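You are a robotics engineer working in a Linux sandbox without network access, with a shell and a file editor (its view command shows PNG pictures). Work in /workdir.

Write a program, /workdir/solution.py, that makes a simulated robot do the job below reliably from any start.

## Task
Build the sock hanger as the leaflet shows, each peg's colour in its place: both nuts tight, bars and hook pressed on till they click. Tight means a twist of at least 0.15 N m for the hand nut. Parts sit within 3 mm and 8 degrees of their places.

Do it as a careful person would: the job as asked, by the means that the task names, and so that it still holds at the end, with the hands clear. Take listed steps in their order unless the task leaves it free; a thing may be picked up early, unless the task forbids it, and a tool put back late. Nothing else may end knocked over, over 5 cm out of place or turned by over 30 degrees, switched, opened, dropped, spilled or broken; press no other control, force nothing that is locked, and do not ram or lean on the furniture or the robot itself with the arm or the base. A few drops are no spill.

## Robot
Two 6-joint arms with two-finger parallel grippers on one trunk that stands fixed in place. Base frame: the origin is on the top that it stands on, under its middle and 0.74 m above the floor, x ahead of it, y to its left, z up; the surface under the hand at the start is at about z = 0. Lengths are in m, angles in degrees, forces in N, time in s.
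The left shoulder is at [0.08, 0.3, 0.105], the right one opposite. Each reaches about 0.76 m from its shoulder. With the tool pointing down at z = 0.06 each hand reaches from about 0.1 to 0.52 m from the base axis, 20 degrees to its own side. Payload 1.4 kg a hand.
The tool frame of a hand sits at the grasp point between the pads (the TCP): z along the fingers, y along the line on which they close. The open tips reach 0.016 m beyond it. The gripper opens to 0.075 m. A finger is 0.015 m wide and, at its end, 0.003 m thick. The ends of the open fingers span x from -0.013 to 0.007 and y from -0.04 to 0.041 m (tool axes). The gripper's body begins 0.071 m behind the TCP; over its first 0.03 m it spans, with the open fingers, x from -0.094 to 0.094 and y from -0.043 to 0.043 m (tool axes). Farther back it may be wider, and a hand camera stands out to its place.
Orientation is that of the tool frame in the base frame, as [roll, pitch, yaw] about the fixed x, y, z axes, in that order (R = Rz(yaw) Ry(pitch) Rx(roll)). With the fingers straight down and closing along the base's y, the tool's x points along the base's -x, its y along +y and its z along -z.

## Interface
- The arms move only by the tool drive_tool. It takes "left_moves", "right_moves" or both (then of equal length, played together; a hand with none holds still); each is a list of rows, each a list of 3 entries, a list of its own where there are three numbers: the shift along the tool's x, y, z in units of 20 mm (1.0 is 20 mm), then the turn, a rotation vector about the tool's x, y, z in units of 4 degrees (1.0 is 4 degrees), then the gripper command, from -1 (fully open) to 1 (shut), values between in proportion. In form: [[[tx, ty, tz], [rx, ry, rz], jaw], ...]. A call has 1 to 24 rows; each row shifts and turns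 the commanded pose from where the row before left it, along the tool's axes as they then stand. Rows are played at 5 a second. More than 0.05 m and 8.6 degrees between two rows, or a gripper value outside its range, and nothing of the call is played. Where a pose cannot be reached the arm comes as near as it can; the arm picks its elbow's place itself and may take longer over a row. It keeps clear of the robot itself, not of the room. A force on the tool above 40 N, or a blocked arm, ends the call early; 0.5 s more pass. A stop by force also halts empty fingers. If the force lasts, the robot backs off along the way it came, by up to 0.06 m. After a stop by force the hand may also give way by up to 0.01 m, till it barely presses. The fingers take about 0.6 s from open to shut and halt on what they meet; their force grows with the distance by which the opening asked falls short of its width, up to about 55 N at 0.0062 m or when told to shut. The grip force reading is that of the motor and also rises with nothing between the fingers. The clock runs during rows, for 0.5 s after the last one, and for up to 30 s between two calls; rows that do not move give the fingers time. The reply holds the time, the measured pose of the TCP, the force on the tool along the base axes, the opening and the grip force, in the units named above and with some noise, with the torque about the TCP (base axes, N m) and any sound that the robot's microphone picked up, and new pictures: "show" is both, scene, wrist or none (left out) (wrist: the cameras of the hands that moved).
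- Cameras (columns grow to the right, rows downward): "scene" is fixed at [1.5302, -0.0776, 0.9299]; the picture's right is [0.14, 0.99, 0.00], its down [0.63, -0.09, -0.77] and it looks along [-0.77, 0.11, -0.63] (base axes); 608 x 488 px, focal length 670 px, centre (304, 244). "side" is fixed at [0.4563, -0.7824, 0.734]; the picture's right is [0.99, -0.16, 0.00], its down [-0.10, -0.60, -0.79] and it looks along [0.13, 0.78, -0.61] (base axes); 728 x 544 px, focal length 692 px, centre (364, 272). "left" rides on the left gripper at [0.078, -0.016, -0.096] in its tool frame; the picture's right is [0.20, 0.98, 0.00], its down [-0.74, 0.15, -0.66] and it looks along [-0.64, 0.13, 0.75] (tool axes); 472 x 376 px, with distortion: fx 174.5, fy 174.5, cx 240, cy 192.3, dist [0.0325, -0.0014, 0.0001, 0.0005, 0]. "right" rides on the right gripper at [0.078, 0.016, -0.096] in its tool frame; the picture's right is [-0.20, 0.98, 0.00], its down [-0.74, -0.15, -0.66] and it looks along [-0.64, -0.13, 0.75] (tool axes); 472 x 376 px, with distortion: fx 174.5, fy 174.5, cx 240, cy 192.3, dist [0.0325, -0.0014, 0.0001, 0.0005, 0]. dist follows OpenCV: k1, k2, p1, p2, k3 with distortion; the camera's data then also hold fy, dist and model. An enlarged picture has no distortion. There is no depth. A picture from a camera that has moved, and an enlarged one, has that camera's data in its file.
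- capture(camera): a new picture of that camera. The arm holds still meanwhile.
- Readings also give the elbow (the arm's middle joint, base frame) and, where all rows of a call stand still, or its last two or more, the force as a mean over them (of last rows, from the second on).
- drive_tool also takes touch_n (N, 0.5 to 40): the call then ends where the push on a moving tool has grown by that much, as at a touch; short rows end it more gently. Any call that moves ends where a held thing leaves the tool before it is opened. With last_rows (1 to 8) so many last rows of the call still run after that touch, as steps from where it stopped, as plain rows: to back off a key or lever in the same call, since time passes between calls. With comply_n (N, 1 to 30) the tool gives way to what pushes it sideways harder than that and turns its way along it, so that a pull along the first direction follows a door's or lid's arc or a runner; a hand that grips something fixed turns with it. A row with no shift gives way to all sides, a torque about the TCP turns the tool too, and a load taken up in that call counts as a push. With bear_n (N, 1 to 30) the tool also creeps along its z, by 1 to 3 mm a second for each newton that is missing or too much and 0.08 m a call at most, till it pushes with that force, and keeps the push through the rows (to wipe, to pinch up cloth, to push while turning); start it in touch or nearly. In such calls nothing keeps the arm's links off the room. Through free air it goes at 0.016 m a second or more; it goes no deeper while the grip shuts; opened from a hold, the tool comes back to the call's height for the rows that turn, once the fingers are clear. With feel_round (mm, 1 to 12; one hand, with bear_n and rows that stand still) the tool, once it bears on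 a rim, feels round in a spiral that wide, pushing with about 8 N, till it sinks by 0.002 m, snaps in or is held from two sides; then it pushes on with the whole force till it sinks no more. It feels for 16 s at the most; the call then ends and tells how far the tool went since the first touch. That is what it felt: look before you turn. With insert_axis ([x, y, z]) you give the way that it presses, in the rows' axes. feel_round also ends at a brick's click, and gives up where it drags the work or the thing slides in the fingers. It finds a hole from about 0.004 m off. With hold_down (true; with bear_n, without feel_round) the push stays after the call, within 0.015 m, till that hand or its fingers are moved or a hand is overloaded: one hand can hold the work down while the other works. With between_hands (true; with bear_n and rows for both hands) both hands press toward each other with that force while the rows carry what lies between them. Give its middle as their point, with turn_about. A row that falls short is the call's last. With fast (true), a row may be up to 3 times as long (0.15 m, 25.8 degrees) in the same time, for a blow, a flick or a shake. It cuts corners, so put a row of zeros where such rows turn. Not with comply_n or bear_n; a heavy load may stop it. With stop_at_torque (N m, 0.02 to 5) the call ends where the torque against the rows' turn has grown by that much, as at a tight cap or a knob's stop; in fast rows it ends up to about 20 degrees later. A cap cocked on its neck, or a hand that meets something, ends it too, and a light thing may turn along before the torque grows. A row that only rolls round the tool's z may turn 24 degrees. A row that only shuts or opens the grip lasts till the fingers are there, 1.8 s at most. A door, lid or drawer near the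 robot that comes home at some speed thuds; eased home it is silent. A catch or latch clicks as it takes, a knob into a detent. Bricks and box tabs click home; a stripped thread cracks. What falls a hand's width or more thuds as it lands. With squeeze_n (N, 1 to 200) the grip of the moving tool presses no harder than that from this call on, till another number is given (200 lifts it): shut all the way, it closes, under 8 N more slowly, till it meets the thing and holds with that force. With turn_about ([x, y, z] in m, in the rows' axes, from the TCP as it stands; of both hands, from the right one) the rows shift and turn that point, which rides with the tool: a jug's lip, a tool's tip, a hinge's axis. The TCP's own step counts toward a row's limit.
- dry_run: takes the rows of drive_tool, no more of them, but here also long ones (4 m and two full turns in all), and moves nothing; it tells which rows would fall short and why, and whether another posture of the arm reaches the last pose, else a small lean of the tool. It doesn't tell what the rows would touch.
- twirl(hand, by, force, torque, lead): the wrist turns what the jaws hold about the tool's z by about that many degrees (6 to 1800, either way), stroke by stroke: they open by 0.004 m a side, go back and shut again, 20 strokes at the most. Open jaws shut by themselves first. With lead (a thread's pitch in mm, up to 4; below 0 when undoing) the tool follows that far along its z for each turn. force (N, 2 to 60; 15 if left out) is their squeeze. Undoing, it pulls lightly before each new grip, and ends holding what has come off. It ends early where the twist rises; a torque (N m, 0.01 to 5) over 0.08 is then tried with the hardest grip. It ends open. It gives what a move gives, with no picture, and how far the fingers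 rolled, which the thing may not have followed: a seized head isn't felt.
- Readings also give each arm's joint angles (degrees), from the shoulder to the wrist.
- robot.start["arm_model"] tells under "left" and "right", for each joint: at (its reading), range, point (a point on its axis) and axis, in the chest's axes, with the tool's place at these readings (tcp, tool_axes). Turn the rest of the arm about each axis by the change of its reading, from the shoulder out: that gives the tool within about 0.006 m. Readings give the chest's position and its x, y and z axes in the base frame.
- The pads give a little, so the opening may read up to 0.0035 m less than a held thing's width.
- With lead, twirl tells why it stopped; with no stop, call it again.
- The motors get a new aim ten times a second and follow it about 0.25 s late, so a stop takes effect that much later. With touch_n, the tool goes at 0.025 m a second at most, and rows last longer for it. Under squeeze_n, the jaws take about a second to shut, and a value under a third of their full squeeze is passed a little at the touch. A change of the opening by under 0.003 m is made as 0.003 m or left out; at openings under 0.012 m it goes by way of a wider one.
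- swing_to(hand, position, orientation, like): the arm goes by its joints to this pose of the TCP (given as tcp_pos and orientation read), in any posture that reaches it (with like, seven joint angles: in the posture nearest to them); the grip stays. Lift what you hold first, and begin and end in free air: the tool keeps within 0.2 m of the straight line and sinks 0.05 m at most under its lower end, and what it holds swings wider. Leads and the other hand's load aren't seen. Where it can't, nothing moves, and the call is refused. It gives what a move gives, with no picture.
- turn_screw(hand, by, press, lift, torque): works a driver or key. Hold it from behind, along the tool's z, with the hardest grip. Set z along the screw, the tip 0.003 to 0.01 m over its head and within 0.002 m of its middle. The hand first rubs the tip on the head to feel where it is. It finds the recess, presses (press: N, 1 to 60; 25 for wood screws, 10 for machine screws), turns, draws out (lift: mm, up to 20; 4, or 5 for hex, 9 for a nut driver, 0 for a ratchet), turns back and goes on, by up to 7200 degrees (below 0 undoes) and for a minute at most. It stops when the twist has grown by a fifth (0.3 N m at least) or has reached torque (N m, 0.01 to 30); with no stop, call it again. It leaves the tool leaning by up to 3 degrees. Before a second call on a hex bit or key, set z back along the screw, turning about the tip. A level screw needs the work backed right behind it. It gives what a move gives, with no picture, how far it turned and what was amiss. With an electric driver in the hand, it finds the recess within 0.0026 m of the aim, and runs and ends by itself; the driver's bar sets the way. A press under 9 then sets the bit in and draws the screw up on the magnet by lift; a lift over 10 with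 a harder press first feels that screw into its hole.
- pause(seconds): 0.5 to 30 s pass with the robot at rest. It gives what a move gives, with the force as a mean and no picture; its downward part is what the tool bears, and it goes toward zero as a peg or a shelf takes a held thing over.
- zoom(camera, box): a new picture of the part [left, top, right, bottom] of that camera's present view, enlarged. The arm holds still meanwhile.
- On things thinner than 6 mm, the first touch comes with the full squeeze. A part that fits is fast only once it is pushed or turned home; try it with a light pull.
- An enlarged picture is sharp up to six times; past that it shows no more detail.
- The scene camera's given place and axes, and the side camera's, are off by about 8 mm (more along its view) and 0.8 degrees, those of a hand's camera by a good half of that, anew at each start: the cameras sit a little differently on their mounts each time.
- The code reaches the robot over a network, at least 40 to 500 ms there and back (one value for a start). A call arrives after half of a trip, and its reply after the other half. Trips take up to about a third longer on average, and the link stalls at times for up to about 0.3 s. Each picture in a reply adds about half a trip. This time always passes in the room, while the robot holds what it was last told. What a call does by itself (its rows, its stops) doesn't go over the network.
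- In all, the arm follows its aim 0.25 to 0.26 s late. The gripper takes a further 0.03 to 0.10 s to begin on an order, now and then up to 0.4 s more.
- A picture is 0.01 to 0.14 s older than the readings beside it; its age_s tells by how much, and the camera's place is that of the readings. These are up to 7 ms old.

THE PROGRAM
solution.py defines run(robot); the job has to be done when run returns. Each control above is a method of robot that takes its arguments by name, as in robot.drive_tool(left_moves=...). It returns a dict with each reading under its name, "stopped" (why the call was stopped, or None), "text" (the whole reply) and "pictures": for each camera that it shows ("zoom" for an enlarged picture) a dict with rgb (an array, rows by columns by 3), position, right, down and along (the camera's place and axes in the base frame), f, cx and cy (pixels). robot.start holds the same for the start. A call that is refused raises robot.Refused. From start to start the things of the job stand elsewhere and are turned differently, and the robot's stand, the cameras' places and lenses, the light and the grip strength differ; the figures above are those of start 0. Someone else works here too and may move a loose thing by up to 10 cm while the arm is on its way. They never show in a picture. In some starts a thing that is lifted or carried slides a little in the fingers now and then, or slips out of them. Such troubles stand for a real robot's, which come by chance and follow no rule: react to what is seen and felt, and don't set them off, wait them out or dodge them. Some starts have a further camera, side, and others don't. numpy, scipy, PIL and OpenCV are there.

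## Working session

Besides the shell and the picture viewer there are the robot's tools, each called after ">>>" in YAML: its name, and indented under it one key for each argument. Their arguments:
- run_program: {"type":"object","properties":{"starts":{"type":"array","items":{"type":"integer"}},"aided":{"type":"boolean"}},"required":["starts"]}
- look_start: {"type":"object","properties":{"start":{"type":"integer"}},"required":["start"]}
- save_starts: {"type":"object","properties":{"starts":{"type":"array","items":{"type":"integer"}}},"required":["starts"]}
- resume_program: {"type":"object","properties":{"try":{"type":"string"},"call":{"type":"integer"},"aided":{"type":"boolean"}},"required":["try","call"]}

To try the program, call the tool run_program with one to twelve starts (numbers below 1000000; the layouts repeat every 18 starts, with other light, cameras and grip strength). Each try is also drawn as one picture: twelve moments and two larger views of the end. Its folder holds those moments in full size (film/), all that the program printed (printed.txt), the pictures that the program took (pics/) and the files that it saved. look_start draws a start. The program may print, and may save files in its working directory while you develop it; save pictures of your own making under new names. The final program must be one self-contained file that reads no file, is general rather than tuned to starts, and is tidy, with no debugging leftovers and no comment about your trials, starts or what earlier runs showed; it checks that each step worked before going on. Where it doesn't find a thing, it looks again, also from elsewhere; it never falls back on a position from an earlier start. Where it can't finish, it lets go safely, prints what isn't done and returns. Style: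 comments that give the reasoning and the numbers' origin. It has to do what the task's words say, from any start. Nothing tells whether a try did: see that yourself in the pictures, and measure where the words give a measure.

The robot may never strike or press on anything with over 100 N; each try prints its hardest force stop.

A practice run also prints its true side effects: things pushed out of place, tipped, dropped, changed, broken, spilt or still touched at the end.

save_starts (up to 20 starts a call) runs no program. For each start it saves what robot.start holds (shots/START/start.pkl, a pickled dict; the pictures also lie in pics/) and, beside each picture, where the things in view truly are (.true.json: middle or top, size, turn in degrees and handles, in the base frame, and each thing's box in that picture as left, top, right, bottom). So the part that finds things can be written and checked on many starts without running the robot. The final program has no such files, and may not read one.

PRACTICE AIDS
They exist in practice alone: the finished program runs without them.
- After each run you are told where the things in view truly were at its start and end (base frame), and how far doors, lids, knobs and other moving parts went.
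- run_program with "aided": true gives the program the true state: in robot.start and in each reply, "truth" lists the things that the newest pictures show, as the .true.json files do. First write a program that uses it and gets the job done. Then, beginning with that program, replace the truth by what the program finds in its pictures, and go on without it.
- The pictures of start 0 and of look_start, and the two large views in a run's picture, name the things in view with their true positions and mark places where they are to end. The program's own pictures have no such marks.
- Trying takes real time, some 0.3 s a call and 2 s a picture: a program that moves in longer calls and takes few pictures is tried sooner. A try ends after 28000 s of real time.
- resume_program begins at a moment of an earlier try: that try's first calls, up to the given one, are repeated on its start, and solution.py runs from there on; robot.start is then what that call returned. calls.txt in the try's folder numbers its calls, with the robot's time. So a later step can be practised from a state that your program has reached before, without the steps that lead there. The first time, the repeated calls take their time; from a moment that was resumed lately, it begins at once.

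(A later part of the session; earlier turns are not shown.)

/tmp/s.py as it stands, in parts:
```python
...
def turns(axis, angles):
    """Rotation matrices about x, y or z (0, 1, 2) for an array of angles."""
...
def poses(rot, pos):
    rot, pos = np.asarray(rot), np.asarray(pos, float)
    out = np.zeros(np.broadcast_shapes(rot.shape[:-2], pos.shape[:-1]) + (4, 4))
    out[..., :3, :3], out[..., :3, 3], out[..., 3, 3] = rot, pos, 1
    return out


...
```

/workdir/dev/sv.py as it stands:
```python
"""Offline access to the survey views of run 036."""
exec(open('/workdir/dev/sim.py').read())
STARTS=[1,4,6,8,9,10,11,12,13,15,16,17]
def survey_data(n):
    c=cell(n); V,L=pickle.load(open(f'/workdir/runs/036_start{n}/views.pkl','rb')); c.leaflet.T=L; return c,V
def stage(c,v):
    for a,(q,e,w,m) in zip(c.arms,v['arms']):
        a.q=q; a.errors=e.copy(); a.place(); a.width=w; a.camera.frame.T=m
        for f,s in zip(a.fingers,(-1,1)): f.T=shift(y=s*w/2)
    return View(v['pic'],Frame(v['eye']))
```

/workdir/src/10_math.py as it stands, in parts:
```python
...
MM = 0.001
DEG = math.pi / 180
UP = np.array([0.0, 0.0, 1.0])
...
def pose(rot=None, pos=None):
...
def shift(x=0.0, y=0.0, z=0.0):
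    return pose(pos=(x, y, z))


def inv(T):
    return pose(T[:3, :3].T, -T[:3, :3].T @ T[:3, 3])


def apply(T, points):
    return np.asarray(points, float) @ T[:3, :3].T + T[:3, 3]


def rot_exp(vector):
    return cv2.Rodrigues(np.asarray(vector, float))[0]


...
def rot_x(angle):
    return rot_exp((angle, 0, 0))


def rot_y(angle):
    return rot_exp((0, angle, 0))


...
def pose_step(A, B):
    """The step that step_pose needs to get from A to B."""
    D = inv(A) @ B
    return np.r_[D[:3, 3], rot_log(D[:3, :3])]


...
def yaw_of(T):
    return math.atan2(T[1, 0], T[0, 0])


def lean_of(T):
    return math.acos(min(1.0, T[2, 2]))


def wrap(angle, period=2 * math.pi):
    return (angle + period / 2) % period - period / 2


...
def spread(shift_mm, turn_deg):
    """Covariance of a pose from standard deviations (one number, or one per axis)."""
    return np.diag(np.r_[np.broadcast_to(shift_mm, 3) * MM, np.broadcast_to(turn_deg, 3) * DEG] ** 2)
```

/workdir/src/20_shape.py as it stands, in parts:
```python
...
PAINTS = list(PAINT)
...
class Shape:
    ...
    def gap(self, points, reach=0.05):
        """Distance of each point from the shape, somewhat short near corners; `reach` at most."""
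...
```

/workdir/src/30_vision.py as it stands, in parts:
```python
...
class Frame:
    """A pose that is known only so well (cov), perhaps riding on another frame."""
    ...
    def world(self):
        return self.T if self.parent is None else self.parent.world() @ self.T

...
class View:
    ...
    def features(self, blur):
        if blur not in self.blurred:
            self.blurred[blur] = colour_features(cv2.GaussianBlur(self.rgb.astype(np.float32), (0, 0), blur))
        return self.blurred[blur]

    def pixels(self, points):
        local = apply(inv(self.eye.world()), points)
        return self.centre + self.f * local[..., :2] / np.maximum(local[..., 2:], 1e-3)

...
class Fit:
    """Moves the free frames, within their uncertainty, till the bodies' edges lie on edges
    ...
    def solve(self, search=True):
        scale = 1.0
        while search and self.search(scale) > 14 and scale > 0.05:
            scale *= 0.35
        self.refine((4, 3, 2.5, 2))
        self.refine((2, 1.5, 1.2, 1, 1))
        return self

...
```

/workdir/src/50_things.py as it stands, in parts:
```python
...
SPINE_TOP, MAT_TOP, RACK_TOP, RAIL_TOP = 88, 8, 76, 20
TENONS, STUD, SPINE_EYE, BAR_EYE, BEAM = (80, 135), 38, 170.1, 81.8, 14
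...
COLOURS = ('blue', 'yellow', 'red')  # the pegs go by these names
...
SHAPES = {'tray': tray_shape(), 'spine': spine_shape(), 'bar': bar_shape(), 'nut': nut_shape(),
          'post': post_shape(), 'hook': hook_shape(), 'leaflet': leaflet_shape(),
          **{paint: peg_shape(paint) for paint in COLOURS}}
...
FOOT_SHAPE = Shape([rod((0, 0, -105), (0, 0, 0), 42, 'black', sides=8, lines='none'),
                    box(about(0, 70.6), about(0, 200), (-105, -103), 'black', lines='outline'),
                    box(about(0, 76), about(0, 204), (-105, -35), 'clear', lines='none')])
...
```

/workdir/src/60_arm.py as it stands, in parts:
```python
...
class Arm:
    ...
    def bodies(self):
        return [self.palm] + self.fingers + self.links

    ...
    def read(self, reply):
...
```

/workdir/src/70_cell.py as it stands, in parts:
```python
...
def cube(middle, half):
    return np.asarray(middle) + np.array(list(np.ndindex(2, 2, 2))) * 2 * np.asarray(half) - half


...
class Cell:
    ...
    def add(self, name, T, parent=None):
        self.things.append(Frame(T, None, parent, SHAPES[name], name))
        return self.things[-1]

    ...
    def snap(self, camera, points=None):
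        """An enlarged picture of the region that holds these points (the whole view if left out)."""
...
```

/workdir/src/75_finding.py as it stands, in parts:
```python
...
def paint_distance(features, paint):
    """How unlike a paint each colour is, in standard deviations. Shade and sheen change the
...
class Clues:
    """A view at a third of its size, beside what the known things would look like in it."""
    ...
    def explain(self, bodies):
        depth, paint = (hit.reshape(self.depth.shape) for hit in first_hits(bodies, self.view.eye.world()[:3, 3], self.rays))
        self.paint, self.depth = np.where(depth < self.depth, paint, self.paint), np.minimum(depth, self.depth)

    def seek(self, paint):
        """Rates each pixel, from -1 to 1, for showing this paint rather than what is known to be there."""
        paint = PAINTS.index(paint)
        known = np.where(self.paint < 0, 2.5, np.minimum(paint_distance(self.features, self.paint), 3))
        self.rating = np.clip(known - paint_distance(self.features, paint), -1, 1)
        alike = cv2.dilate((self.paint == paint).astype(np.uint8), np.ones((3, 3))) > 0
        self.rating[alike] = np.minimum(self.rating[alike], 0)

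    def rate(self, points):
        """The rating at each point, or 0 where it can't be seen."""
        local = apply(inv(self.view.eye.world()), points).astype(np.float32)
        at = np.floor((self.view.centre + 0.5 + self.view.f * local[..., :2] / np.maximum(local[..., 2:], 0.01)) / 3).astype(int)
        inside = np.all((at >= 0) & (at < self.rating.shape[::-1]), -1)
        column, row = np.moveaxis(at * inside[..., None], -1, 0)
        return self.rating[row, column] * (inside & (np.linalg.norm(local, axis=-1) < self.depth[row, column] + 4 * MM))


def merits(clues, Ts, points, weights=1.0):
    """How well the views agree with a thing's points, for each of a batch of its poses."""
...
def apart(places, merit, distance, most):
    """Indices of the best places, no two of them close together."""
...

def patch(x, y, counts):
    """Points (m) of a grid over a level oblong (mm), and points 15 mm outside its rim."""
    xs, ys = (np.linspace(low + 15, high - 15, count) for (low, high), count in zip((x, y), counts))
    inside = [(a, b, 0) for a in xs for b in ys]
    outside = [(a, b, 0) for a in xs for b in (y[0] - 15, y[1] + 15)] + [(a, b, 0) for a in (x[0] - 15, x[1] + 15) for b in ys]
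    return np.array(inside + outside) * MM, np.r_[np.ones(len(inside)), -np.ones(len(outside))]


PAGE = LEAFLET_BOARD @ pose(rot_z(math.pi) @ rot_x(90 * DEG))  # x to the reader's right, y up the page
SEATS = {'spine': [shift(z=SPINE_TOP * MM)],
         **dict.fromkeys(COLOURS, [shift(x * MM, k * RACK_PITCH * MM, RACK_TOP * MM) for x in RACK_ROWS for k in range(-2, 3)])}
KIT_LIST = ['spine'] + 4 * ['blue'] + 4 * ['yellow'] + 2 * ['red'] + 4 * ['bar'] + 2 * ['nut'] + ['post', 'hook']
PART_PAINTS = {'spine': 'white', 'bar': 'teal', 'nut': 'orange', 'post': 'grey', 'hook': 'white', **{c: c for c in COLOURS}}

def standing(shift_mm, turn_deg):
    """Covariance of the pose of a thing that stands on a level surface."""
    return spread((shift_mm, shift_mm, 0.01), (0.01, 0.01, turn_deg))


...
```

```bash
cd /workdir && cat >> src/75_finding.py <<'E'
    def pin_to_robot(self):
        """The fixed cameras' places are told to some 2 cm. The arms' feet, whose places are
        exact, show by how much they, and with them the tray, have to be shifted."""
        robot = Frame(shift(*self.tray.T[:2, 3]), standing(20, 0.8))
        feet = [Frame(inv(robot.T) @ arm.foot.T, None, robot, FOOT_SHAPE) for arm in self.arms]
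        scene = self.things + feet + [body for arm in self.arms for body in arm.bodies()]
        views = [self.snap(camera, cube(self.arms[0].foot.T[:3, 3] * (1, 1, 0), (0.09, 0.15, 0.02))) for camera in self.fixed]
        fit = Fit(views, feet, scene, [robot]).solve()
        say('pin', *fit.support())
        if fit.support()[0] > 0.5:
            for frame in [self.tray, self.leaflet] + [camera.frame for camera in self.fixed]:
                frame.T = fit.priors[0] @ inv(robot.T) @ frame.T

    def read_colours(self, camera):
        """The pegs' colours for each group of eyes, from the leaflet's view from above."""
        spots = [apply(self.leaflet.T @ PAGE, [(np.array(eye) * PLAN_SCALE + PLAN_MIDDLE + (dx, dy)).tolist() + [0]
                                               for eye in eyes for dx in (-1, 1) for dy in (-2, 2)] * np.full(3, MM))
                 for eyes in EYES]
        view = self.snap(camera, np.concatenate([cube(spot, 0.02) for spot in np.concatenate(spots)]))
        seen = [cv2.remap(view.features(0.8), view.pixels(points)[None].astype(np.float32), None, cv2.INTER_LINEAR) for points in spots]
        unlike = {order: [np.median(paint_distance(features, PAINTS.index(paint))) for features, paint in zip(seen, order)]
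                  for order in itertools.permutations(COLOURS)}
        best, second = sorted(unlike, key=lambda order: sum(unlike[order]))[:2]
        say('colours', best, np.array(unlike[best]), np.array(unlike[second]))
        return best if max(unlike[best]) < 3.5 and sum(unlike[second]) > sum(unlike[best]) + 3 else None

    # --- the parts

    def guesses(self, name, clues, low, high):
        """Likely poses of a part within a box of the tray's frame: poses are drawn at random round
        the spots where the views agree on its colour, and the fittest breed."""
        core, out = CORES[name], []
        grid = apply(self.tray.world(), np.stack(np.meshgrid(*map(np.arange, low, high, (0.008, 0.008, 0.009))), -1).reshape(-1, 3))
        merit = merits(clues, poses(np.eye(3), grid), cube(np.zeros(3), 2.5 * MM)[[0, 3, 5, 6]])
        for seed in apart(grid[merit > 0.3], merit[merit > 0.3], max(0.025, 0.5 * SHAPES[name].radius), 8):
            rot = turns(2, self.random.uniform(0, 2 * math.pi, 3000)) @ RESTS[self.random.choice([0, 0, 0, 1, 2, 3, 4, 5], 3000)]
            at_seed = np.einsum('nij,nj->ni', rot, self.random.choice(core, 3000))
            Ts = poses(rot, grid[merit > 0.3][seed] - at_seed + self.random.normal(0, 3 * MM, (3000, 3)))
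            for size in 0.75 ** np.arange(8):
                best = Ts[np.argsort(-merits(clues, Ts, core))[:50]]
                turn = self.random.normal(0, size * 3 * MM / SHAPES[name].radius, (10, 50, 3)) * (1, 1, 2)
                turn[:6, :, :2] = 0
                rot = Rotation.from_rotvec(turn.reshape(-1, 3)).as_matrix().reshape(10, 50, 3, 3) @ best[:, :3, :3]
                middle = best[:, :3, 3] + (best[:, :3, :3] - rot) @ SHAPES[name].middle
                Ts = np.r_[best, poses(rot, middle + self.random.normal(0, size * 3 * MM, (10, 50, 3))).reshape(-1, 4, 4)]
            out += list(Ts[apart(Ts[:, 2, :3], merits(clues, Ts, core), 0.7, 3)])
        return np.reshape(out, (-1, 4, 4))

    def laid_flat(self, name, T):
        """The pose made level and set on the surface that it nearly lies on, or None."""
        up = RESTS[np.argmax(RESTS[:, 2] @ T[2, :3]), 2]
        rot = rot_exp(np.cross(T[:3, :3] @ up, UP)) @ T[:3, :3]
        rot = rot_exp(np.cross(rot @ up, UP)) @ rot
        place = T[:3, 3] + (T[:3, :3] - rot) @ SHAPES[name].middle
        rises = LEVELS - place[2] - min((solid.corners @ up).min() - solid.r for solid in SHAPES[name].solids)
        if T[2, :3] @ up > math.cos(15 * DEG) and np.abs(rises).min() < 6 * MM:
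            return pose(rot, place + rises[np.argmin(np.abs(rises))] * UP)

    def proof(self, part, clues):
        """Fits a part to the views' edges, and rates it by these and by its colour."""
        fit = Fit([clue.view for clue in clues], [part], self.things + self.stand + [part], [part]).solve()
        support, count = fit.support()
        return support * count / (count + 15) + 0.3 * min(1.0, merits(clues, part.T[None], CORES[part.name])[0])

    def locate(self, name, clues, low=(-0.46, -0.3, 0.005), high=(0.46, 0.19, 0.135)):
        """Adds the part of this kind that the views show best among what is not yet known."""
        for clue in clues:
            clue.seek(PART_PAINTS[name])
        part, found = Frame(np.eye(4), spread(0.4, 0.5), None, SHAPES[name], name), []
        if name in SEATS:
            seats = self.tray.world() @ SEATS[name]
            part.T = seat = seats[np.argmax(merits(clues, seats, CORES[name]))]
            found = [(self.proof(part, clues) + 0.1, seat)]
        if not found or found[0][0] < 0.85:
            Ts = self.guesses(name, clues, low, high)
            for part.T in Ts[np.argsort(-merits(clues, Ts, CORES[name]))[:10]]:
                part.cov = spread(2.5, 4 * MM / SHAPES[name].radius / DEG)
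                found.append((self.proof(part, clues), part.T))
                part.T = self.laid_flat(name, part.T)
                if part.T is not None:
                    axes = block_diag(part.T[:3, :3], part.T[:3, :3])
                    part.cov = axes.T @ standing(2, 3 * MM / SHAPES[name].radius / DEG) @ axes
                    found.append((self.proof(part, clues) + 0.06 + 0.03 * (lean_of(part.T) < 0.1), part.T))
        rating, T = max(found, key=lambda entry: entry[0], default=(0, None))
        self.debug = found
        say('locate', name, round(rating, 2), None if T is None else pose_step(self.tray.world(), T) * MMD)
        if rating < 0.8:
            return None
        part = self.add(name, inv(self.tray.world()) @ T, self.tray)
        for clue in clues:
            clue.explain([part])
        return part
E
python3 - <<'E'
p='/workdir/src/75_finding.py'; s=open(p).read()
s=s.replace('''PART_PAINTS = {''','''RESTS = np.array([np.eye(3), rot_x(math.pi), rot_x(90 * DEG), rot_x(-90 * DEG), rot_y(90 * DEG), rot_y(-90 * DEG)])
LEVELS = np.array([0, MAT_TOP, RAIL_TOP, RAIL_TOP + BEAM, RACK_TOP, SPINE_TOP, SPINE_TOP + BEAM]) * MM
CORES = {name: core_points(SHAPES[name]) for name in KIT_LIST}
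EYES = [[(x, BAR_EYE), (x, -BAR_EYE), (-x, -BAR_EYE), (-x, BAR_EYE)] for x in TENONS[::-1]] + [[(SPINE_EYE, 0), (-SPINE_EYE, 0)]]
PLAN_MIDDLE, PLAN_SCALE = np.array([100.8, 44.6]), 0.364
PART_PAINTS = {''')
s=s.replace('''def patch(''','''def core_points(shape, count=90):
    """Points just under the surface of a shape."""
    points = np.random.default_rng(0).uniform(shape.low, shape.high, (40000, 3))
    return points[np.abs(shape.gap(points) + 1.5 * MM) < 0.7 * MM][:count]


def patch(''')
open(p,'w').write(s)
E
cat > dev/t3.py <<'E'
exec(open('/workdir/dev/sv.py').read())
OUT=[]
def say(*a): OUT.append(a)
side=int(sys.argv[1])
for n in [int(a) for a in sys.argv[2:]] or STARTS:
    c,V=survey_data(n); true=c.things[1:-1]; c.things=[c.tray,c.leaflet]; t0=time.time(); clues=[]
    for v in V:
        if v['tag'] in('foot','page') or (v['cam']=='side' and not side) or v['tag'].startswith('all'): continue
        w=stage(c,v); w.shades=[Frame(b.world(),shape=b.shape) for a in c.arms for b in a.bodies()]; clues.append(Clues(w,c.things+c.stand))
    s='%2d'%n
    for name in KIT_LIST:
        p=c.locate(name,clues); r=OUT[-1][2]
        if p is None: s+=f' {name}:NONE({r:.2f})'; continue
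        t=min([t for t in true if t.name==name],key=lambda t:np.linalg.norm((t.T-p.T)[:3,3])); e=pose_step(t.T,p.T)
        yaw=wrap(yaw_of(inv(t.T)@p.T),2*math.pi if name=='hook' else math.pi)/DEG*(name!='nut')
        bad=[x[0] for x in c.debug if min(np.linalg.norm(apply(x[1],u.shape.middle)-apply(u.world(),u.shape.middle)) for u in true if u.name==name)>.008]
        if name in SEATS and np.abs(e).max()<1e-6: s+=' %.2f'%r
        else: s+=f' {name[0]}{r:.2f}/{max(bad,default=0):.2f}[{np.linalg.norm(e[:3])*1e3:.1f},{lean_of(p.T)/DEG:.0f},{yaw:.0f}]'
    print(s,'%.0fs'%(time.time()-t0))
E
python3 dev/t3.py 1 1 4 6 & python3 dev/t3.py 0 1 4 6 > /tmp/o0; wait; cat /tmp/o0
```

```text
 1 1.37 1.19 1.20 1.13 1.21 1.16 1.13 1.10 1.05 1.22 1.21 b1.22/0.73[0.2,0,-0] b1.17/0.73[14.0,180,-0] b1.17/0.74[0.2,0,0] b1.23/0.23[0.1,0,0] n1.20/0.60[0.4,0,-0] n1.13/0.66[0.5,0,-0] p0.99/0.75[0.1,0,-0] hook:NONE(0.72) 35s
 4 1.32 1.13 1.15 1.04 1.14 1.17 1.13 1.13 0.98 1.16 1.20 b1.14/0.78[0.3,0,0] b1.11/0.82[0.0,0,0] b1.10/0.85[5.7,1,-0] b1.08/0.37[18.0,179,-1] n0.96/0.57[0.7,0,0] n0.97/0.83[0.5,0,-0] post:NONE(0.48) hook:NONE(0.40) 39s
 6 1.34 1.15 1.20 1.14 1.11 1.17 1.15 1.12 1.06 1.22 1.11 b1.16/0.91[0.2,0,0] b1.14/0.92[0.2,0,0] b1.10/0.00[0.2,0,0] b1.17/0.82[0.2,0,0] n1.12/0.50[0.6,0,-0] nut:NONE(0.68) post:NONE(0.57) hook:NONE(0.43) 30s
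 1 1.35 1.15 1.11 1.10 1.05 0.96 0.99 0.96 0.83 1.15 1.11 b1.14/1.01[0.2,0,0] b1.09/1.09[19.9,1,-0] b1.14/1.14[12.8,0,0] b1.12/1.12[12.8,0,0] n1.10/0.97[0.1,0,0] n0.96/0.96[125.0,21,-0] post:NONE(0.58) h0.98/0.46[0.1,0,0] 26s
 4 1.29 1.10 1.07 0.97 0.85 1.02 1.01 0.99 yellow:NONE(0.65) 1.10 1.10 b1.11/1.11[9.6,178,0] b1.03/0.90[0.1,0,0] b0.99/0.91[7.7,3,0] b1.05/0.83[6.8,1,-0] n0.87/0.87[122.1,35,0] n0.87/0.87[172.8,152,0] p0.82/0.53[0.7,0,1] hook:NONE(0.48) 30s
 6 1.31 1.08 1.07 1.07 0.91 1.02 0.95 0.96 0.81 1.15 1.03 b1.11/0.99[8.5,177,0] b1.02/0.85[0.4,0,0] b1.07/0.81[19.0,177,-0] b0.95/0.77[7.4,4,0] n0.91/0.61[0.6,0,0] nut:NONE(0.70) post:NONE(0.55) hook:NONE(0.49) 28s
```

```bash
cd /workdir && python3 - <<'E'
p='/workdir/src/75_finding.py'; s=open(p).read()
a=s.index("    def seek(self"); b=s.index("    def rate(self")
s=s[:a]+'''    def seek(self, paint):
        """Rates each pixel, from -1 to 1, for showing this paint rather than what is known to be there."""
        paint = PAINTS.index(paint)
        known = np.where(self.paint < 0, 2.5, np.minimum(paint_distance(self.features, self.paint), 3))
        for ground in ('mat', 'table'):  # these shine, so they are also compared with their own surroundings
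            mask = self.paint == PAINTS.index(ground)
            if mask.any():
                blur = self.view.f / 3 * 0.02 / np.median(self.depth[mask])
                near = cv2.GaussianBlur(np.dstack([self.features, mask]) * mask[..., None], (0, 0), blur)[mask]
                known[mask] = np.minimum(known[mask], np.linalg.norm(self.features[mask] - near[:, :3] / near[:, 3:], axis=1) / 0.07)
        self.rating = np.clip(known - paint_distance(self.features, paint), -1, 1)
        alike = cv2.dilate((self.paint == paint).astype(np.uint8), np.ones((3, 3))) > 0
        self.rating[alike] = np.minimum(self.rating[alike], 0)

'''+s[b:]
open(p,'w').write(s)
E
cat > /tmp/a.py <<'E'
exec(open('/workdir/dev/sv.py').read())
rows=[]
for n in (1,4,6):
    c,V=survey_data(n); c.things=[t for t in c.things if t.name not in('post','hook','nut')]; row=[]
    for v in V:
        if (v['cam'],v['tag']) not in(('left','part0'),('scene','near'),('left','part1')): continue
        w=stage(c,v); w.shades=[Frame(b.world(),shape=b.shape) for a in c.arms for b in a.bodies()]; k=Clues(w,c.things+c.stand)
        row.append(cv2.resize(w.rgb[:,:,::-1],(240,192),interpolation=cv2.INTER_AREA))
        for p in {'part0':('grey','white'),'near':('white','orange'),'part1':('orange',)}[v['tag']]:
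            k.seek(p); row.append(cv2.resize(np.dstack([((k.rating+1)*127).astype(np.uint8)]*3),(240,192),interpolation=cv2.INTER_NEAREST))
    rows.append(np.hstack(row))
cv2.imwrite('view/m38.png',np.vstack(rows))
E
python3 /tmp/a.py
```

```text
(no output)
```

View /workdir/view/m38.png

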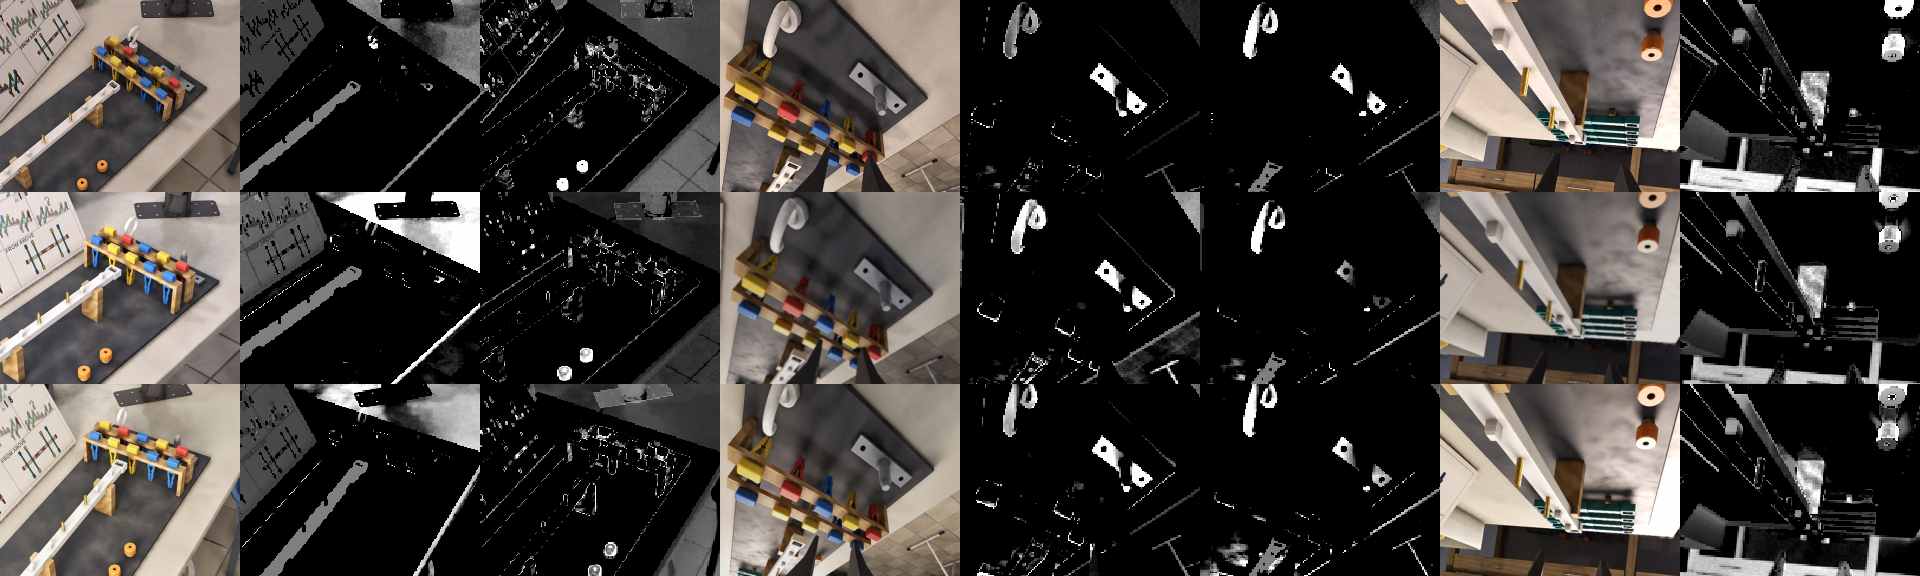

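```bash
cd /workdir; ls; wc -l src/* dev/*.py
```

```text
dev
pics
runs
shots
solution.py
src
start0
view
    91 src/10_math.py
   133 src/20_shape.py
   290 src/30_vision.py
    91 src/40_kinematics.py
   132 src/50_things.py
   277 src/60_arm.py
   167 src/70_cell.py
   275 src/75_finding.py
   276 src/80_handling.py
   216 src/85_job.py
    30 dev/an17.py
    11 dev/an5.py
    79 dev/ba.py
    12 dev/ba0.py
    14 dev/ba2.py
    36 dev/e10.py
    36 dev/e11.py
    10 dev/e12.py
    21 dev/e13.py
    14 dev/e14.py
    19 dev/e15.py
    24 dev/e16.py
    16 dev/e17.py
    15 dev/e18.py
     9 dev/e19.py
    23 dev/e2.py
    34 dev/e20.py
    42 dev/e21.py
     2 dev/e22.py
     2 dev/e23.py
    24 dev/e24.py
    42 dev/e3.py
     8 dev/e4.py
    35 dev/e5.py
    16 dev/e6.py
    21 dev/e7.py
    50 dev/e8.py
    18 dev/e9.py
    24 dev/env.py
    47 dev/explib.py
    38 dev/feas.py
    24 dev/fing0.py
    49 dev/fing1.py
    34 dev/gba.py
   124 dev/hooks.py
    12 dev/jlog.py
    43 dev/kin0.py
    30 dev/leaf.py
    25 dev/leaf2.py
    36 dev/lg.py
    65 dev/mock.py
    68 dev/model.py
    15 dev/montage.py
    16 dev/off.py
    31 dev/sim.py
    10 dev/sv.py
    24 dev/t1.py
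    30 dev/t2.py
    19 dev/t3.py
    11 dev/tri.py
    51 dev/xlib.py
  3437 total
```

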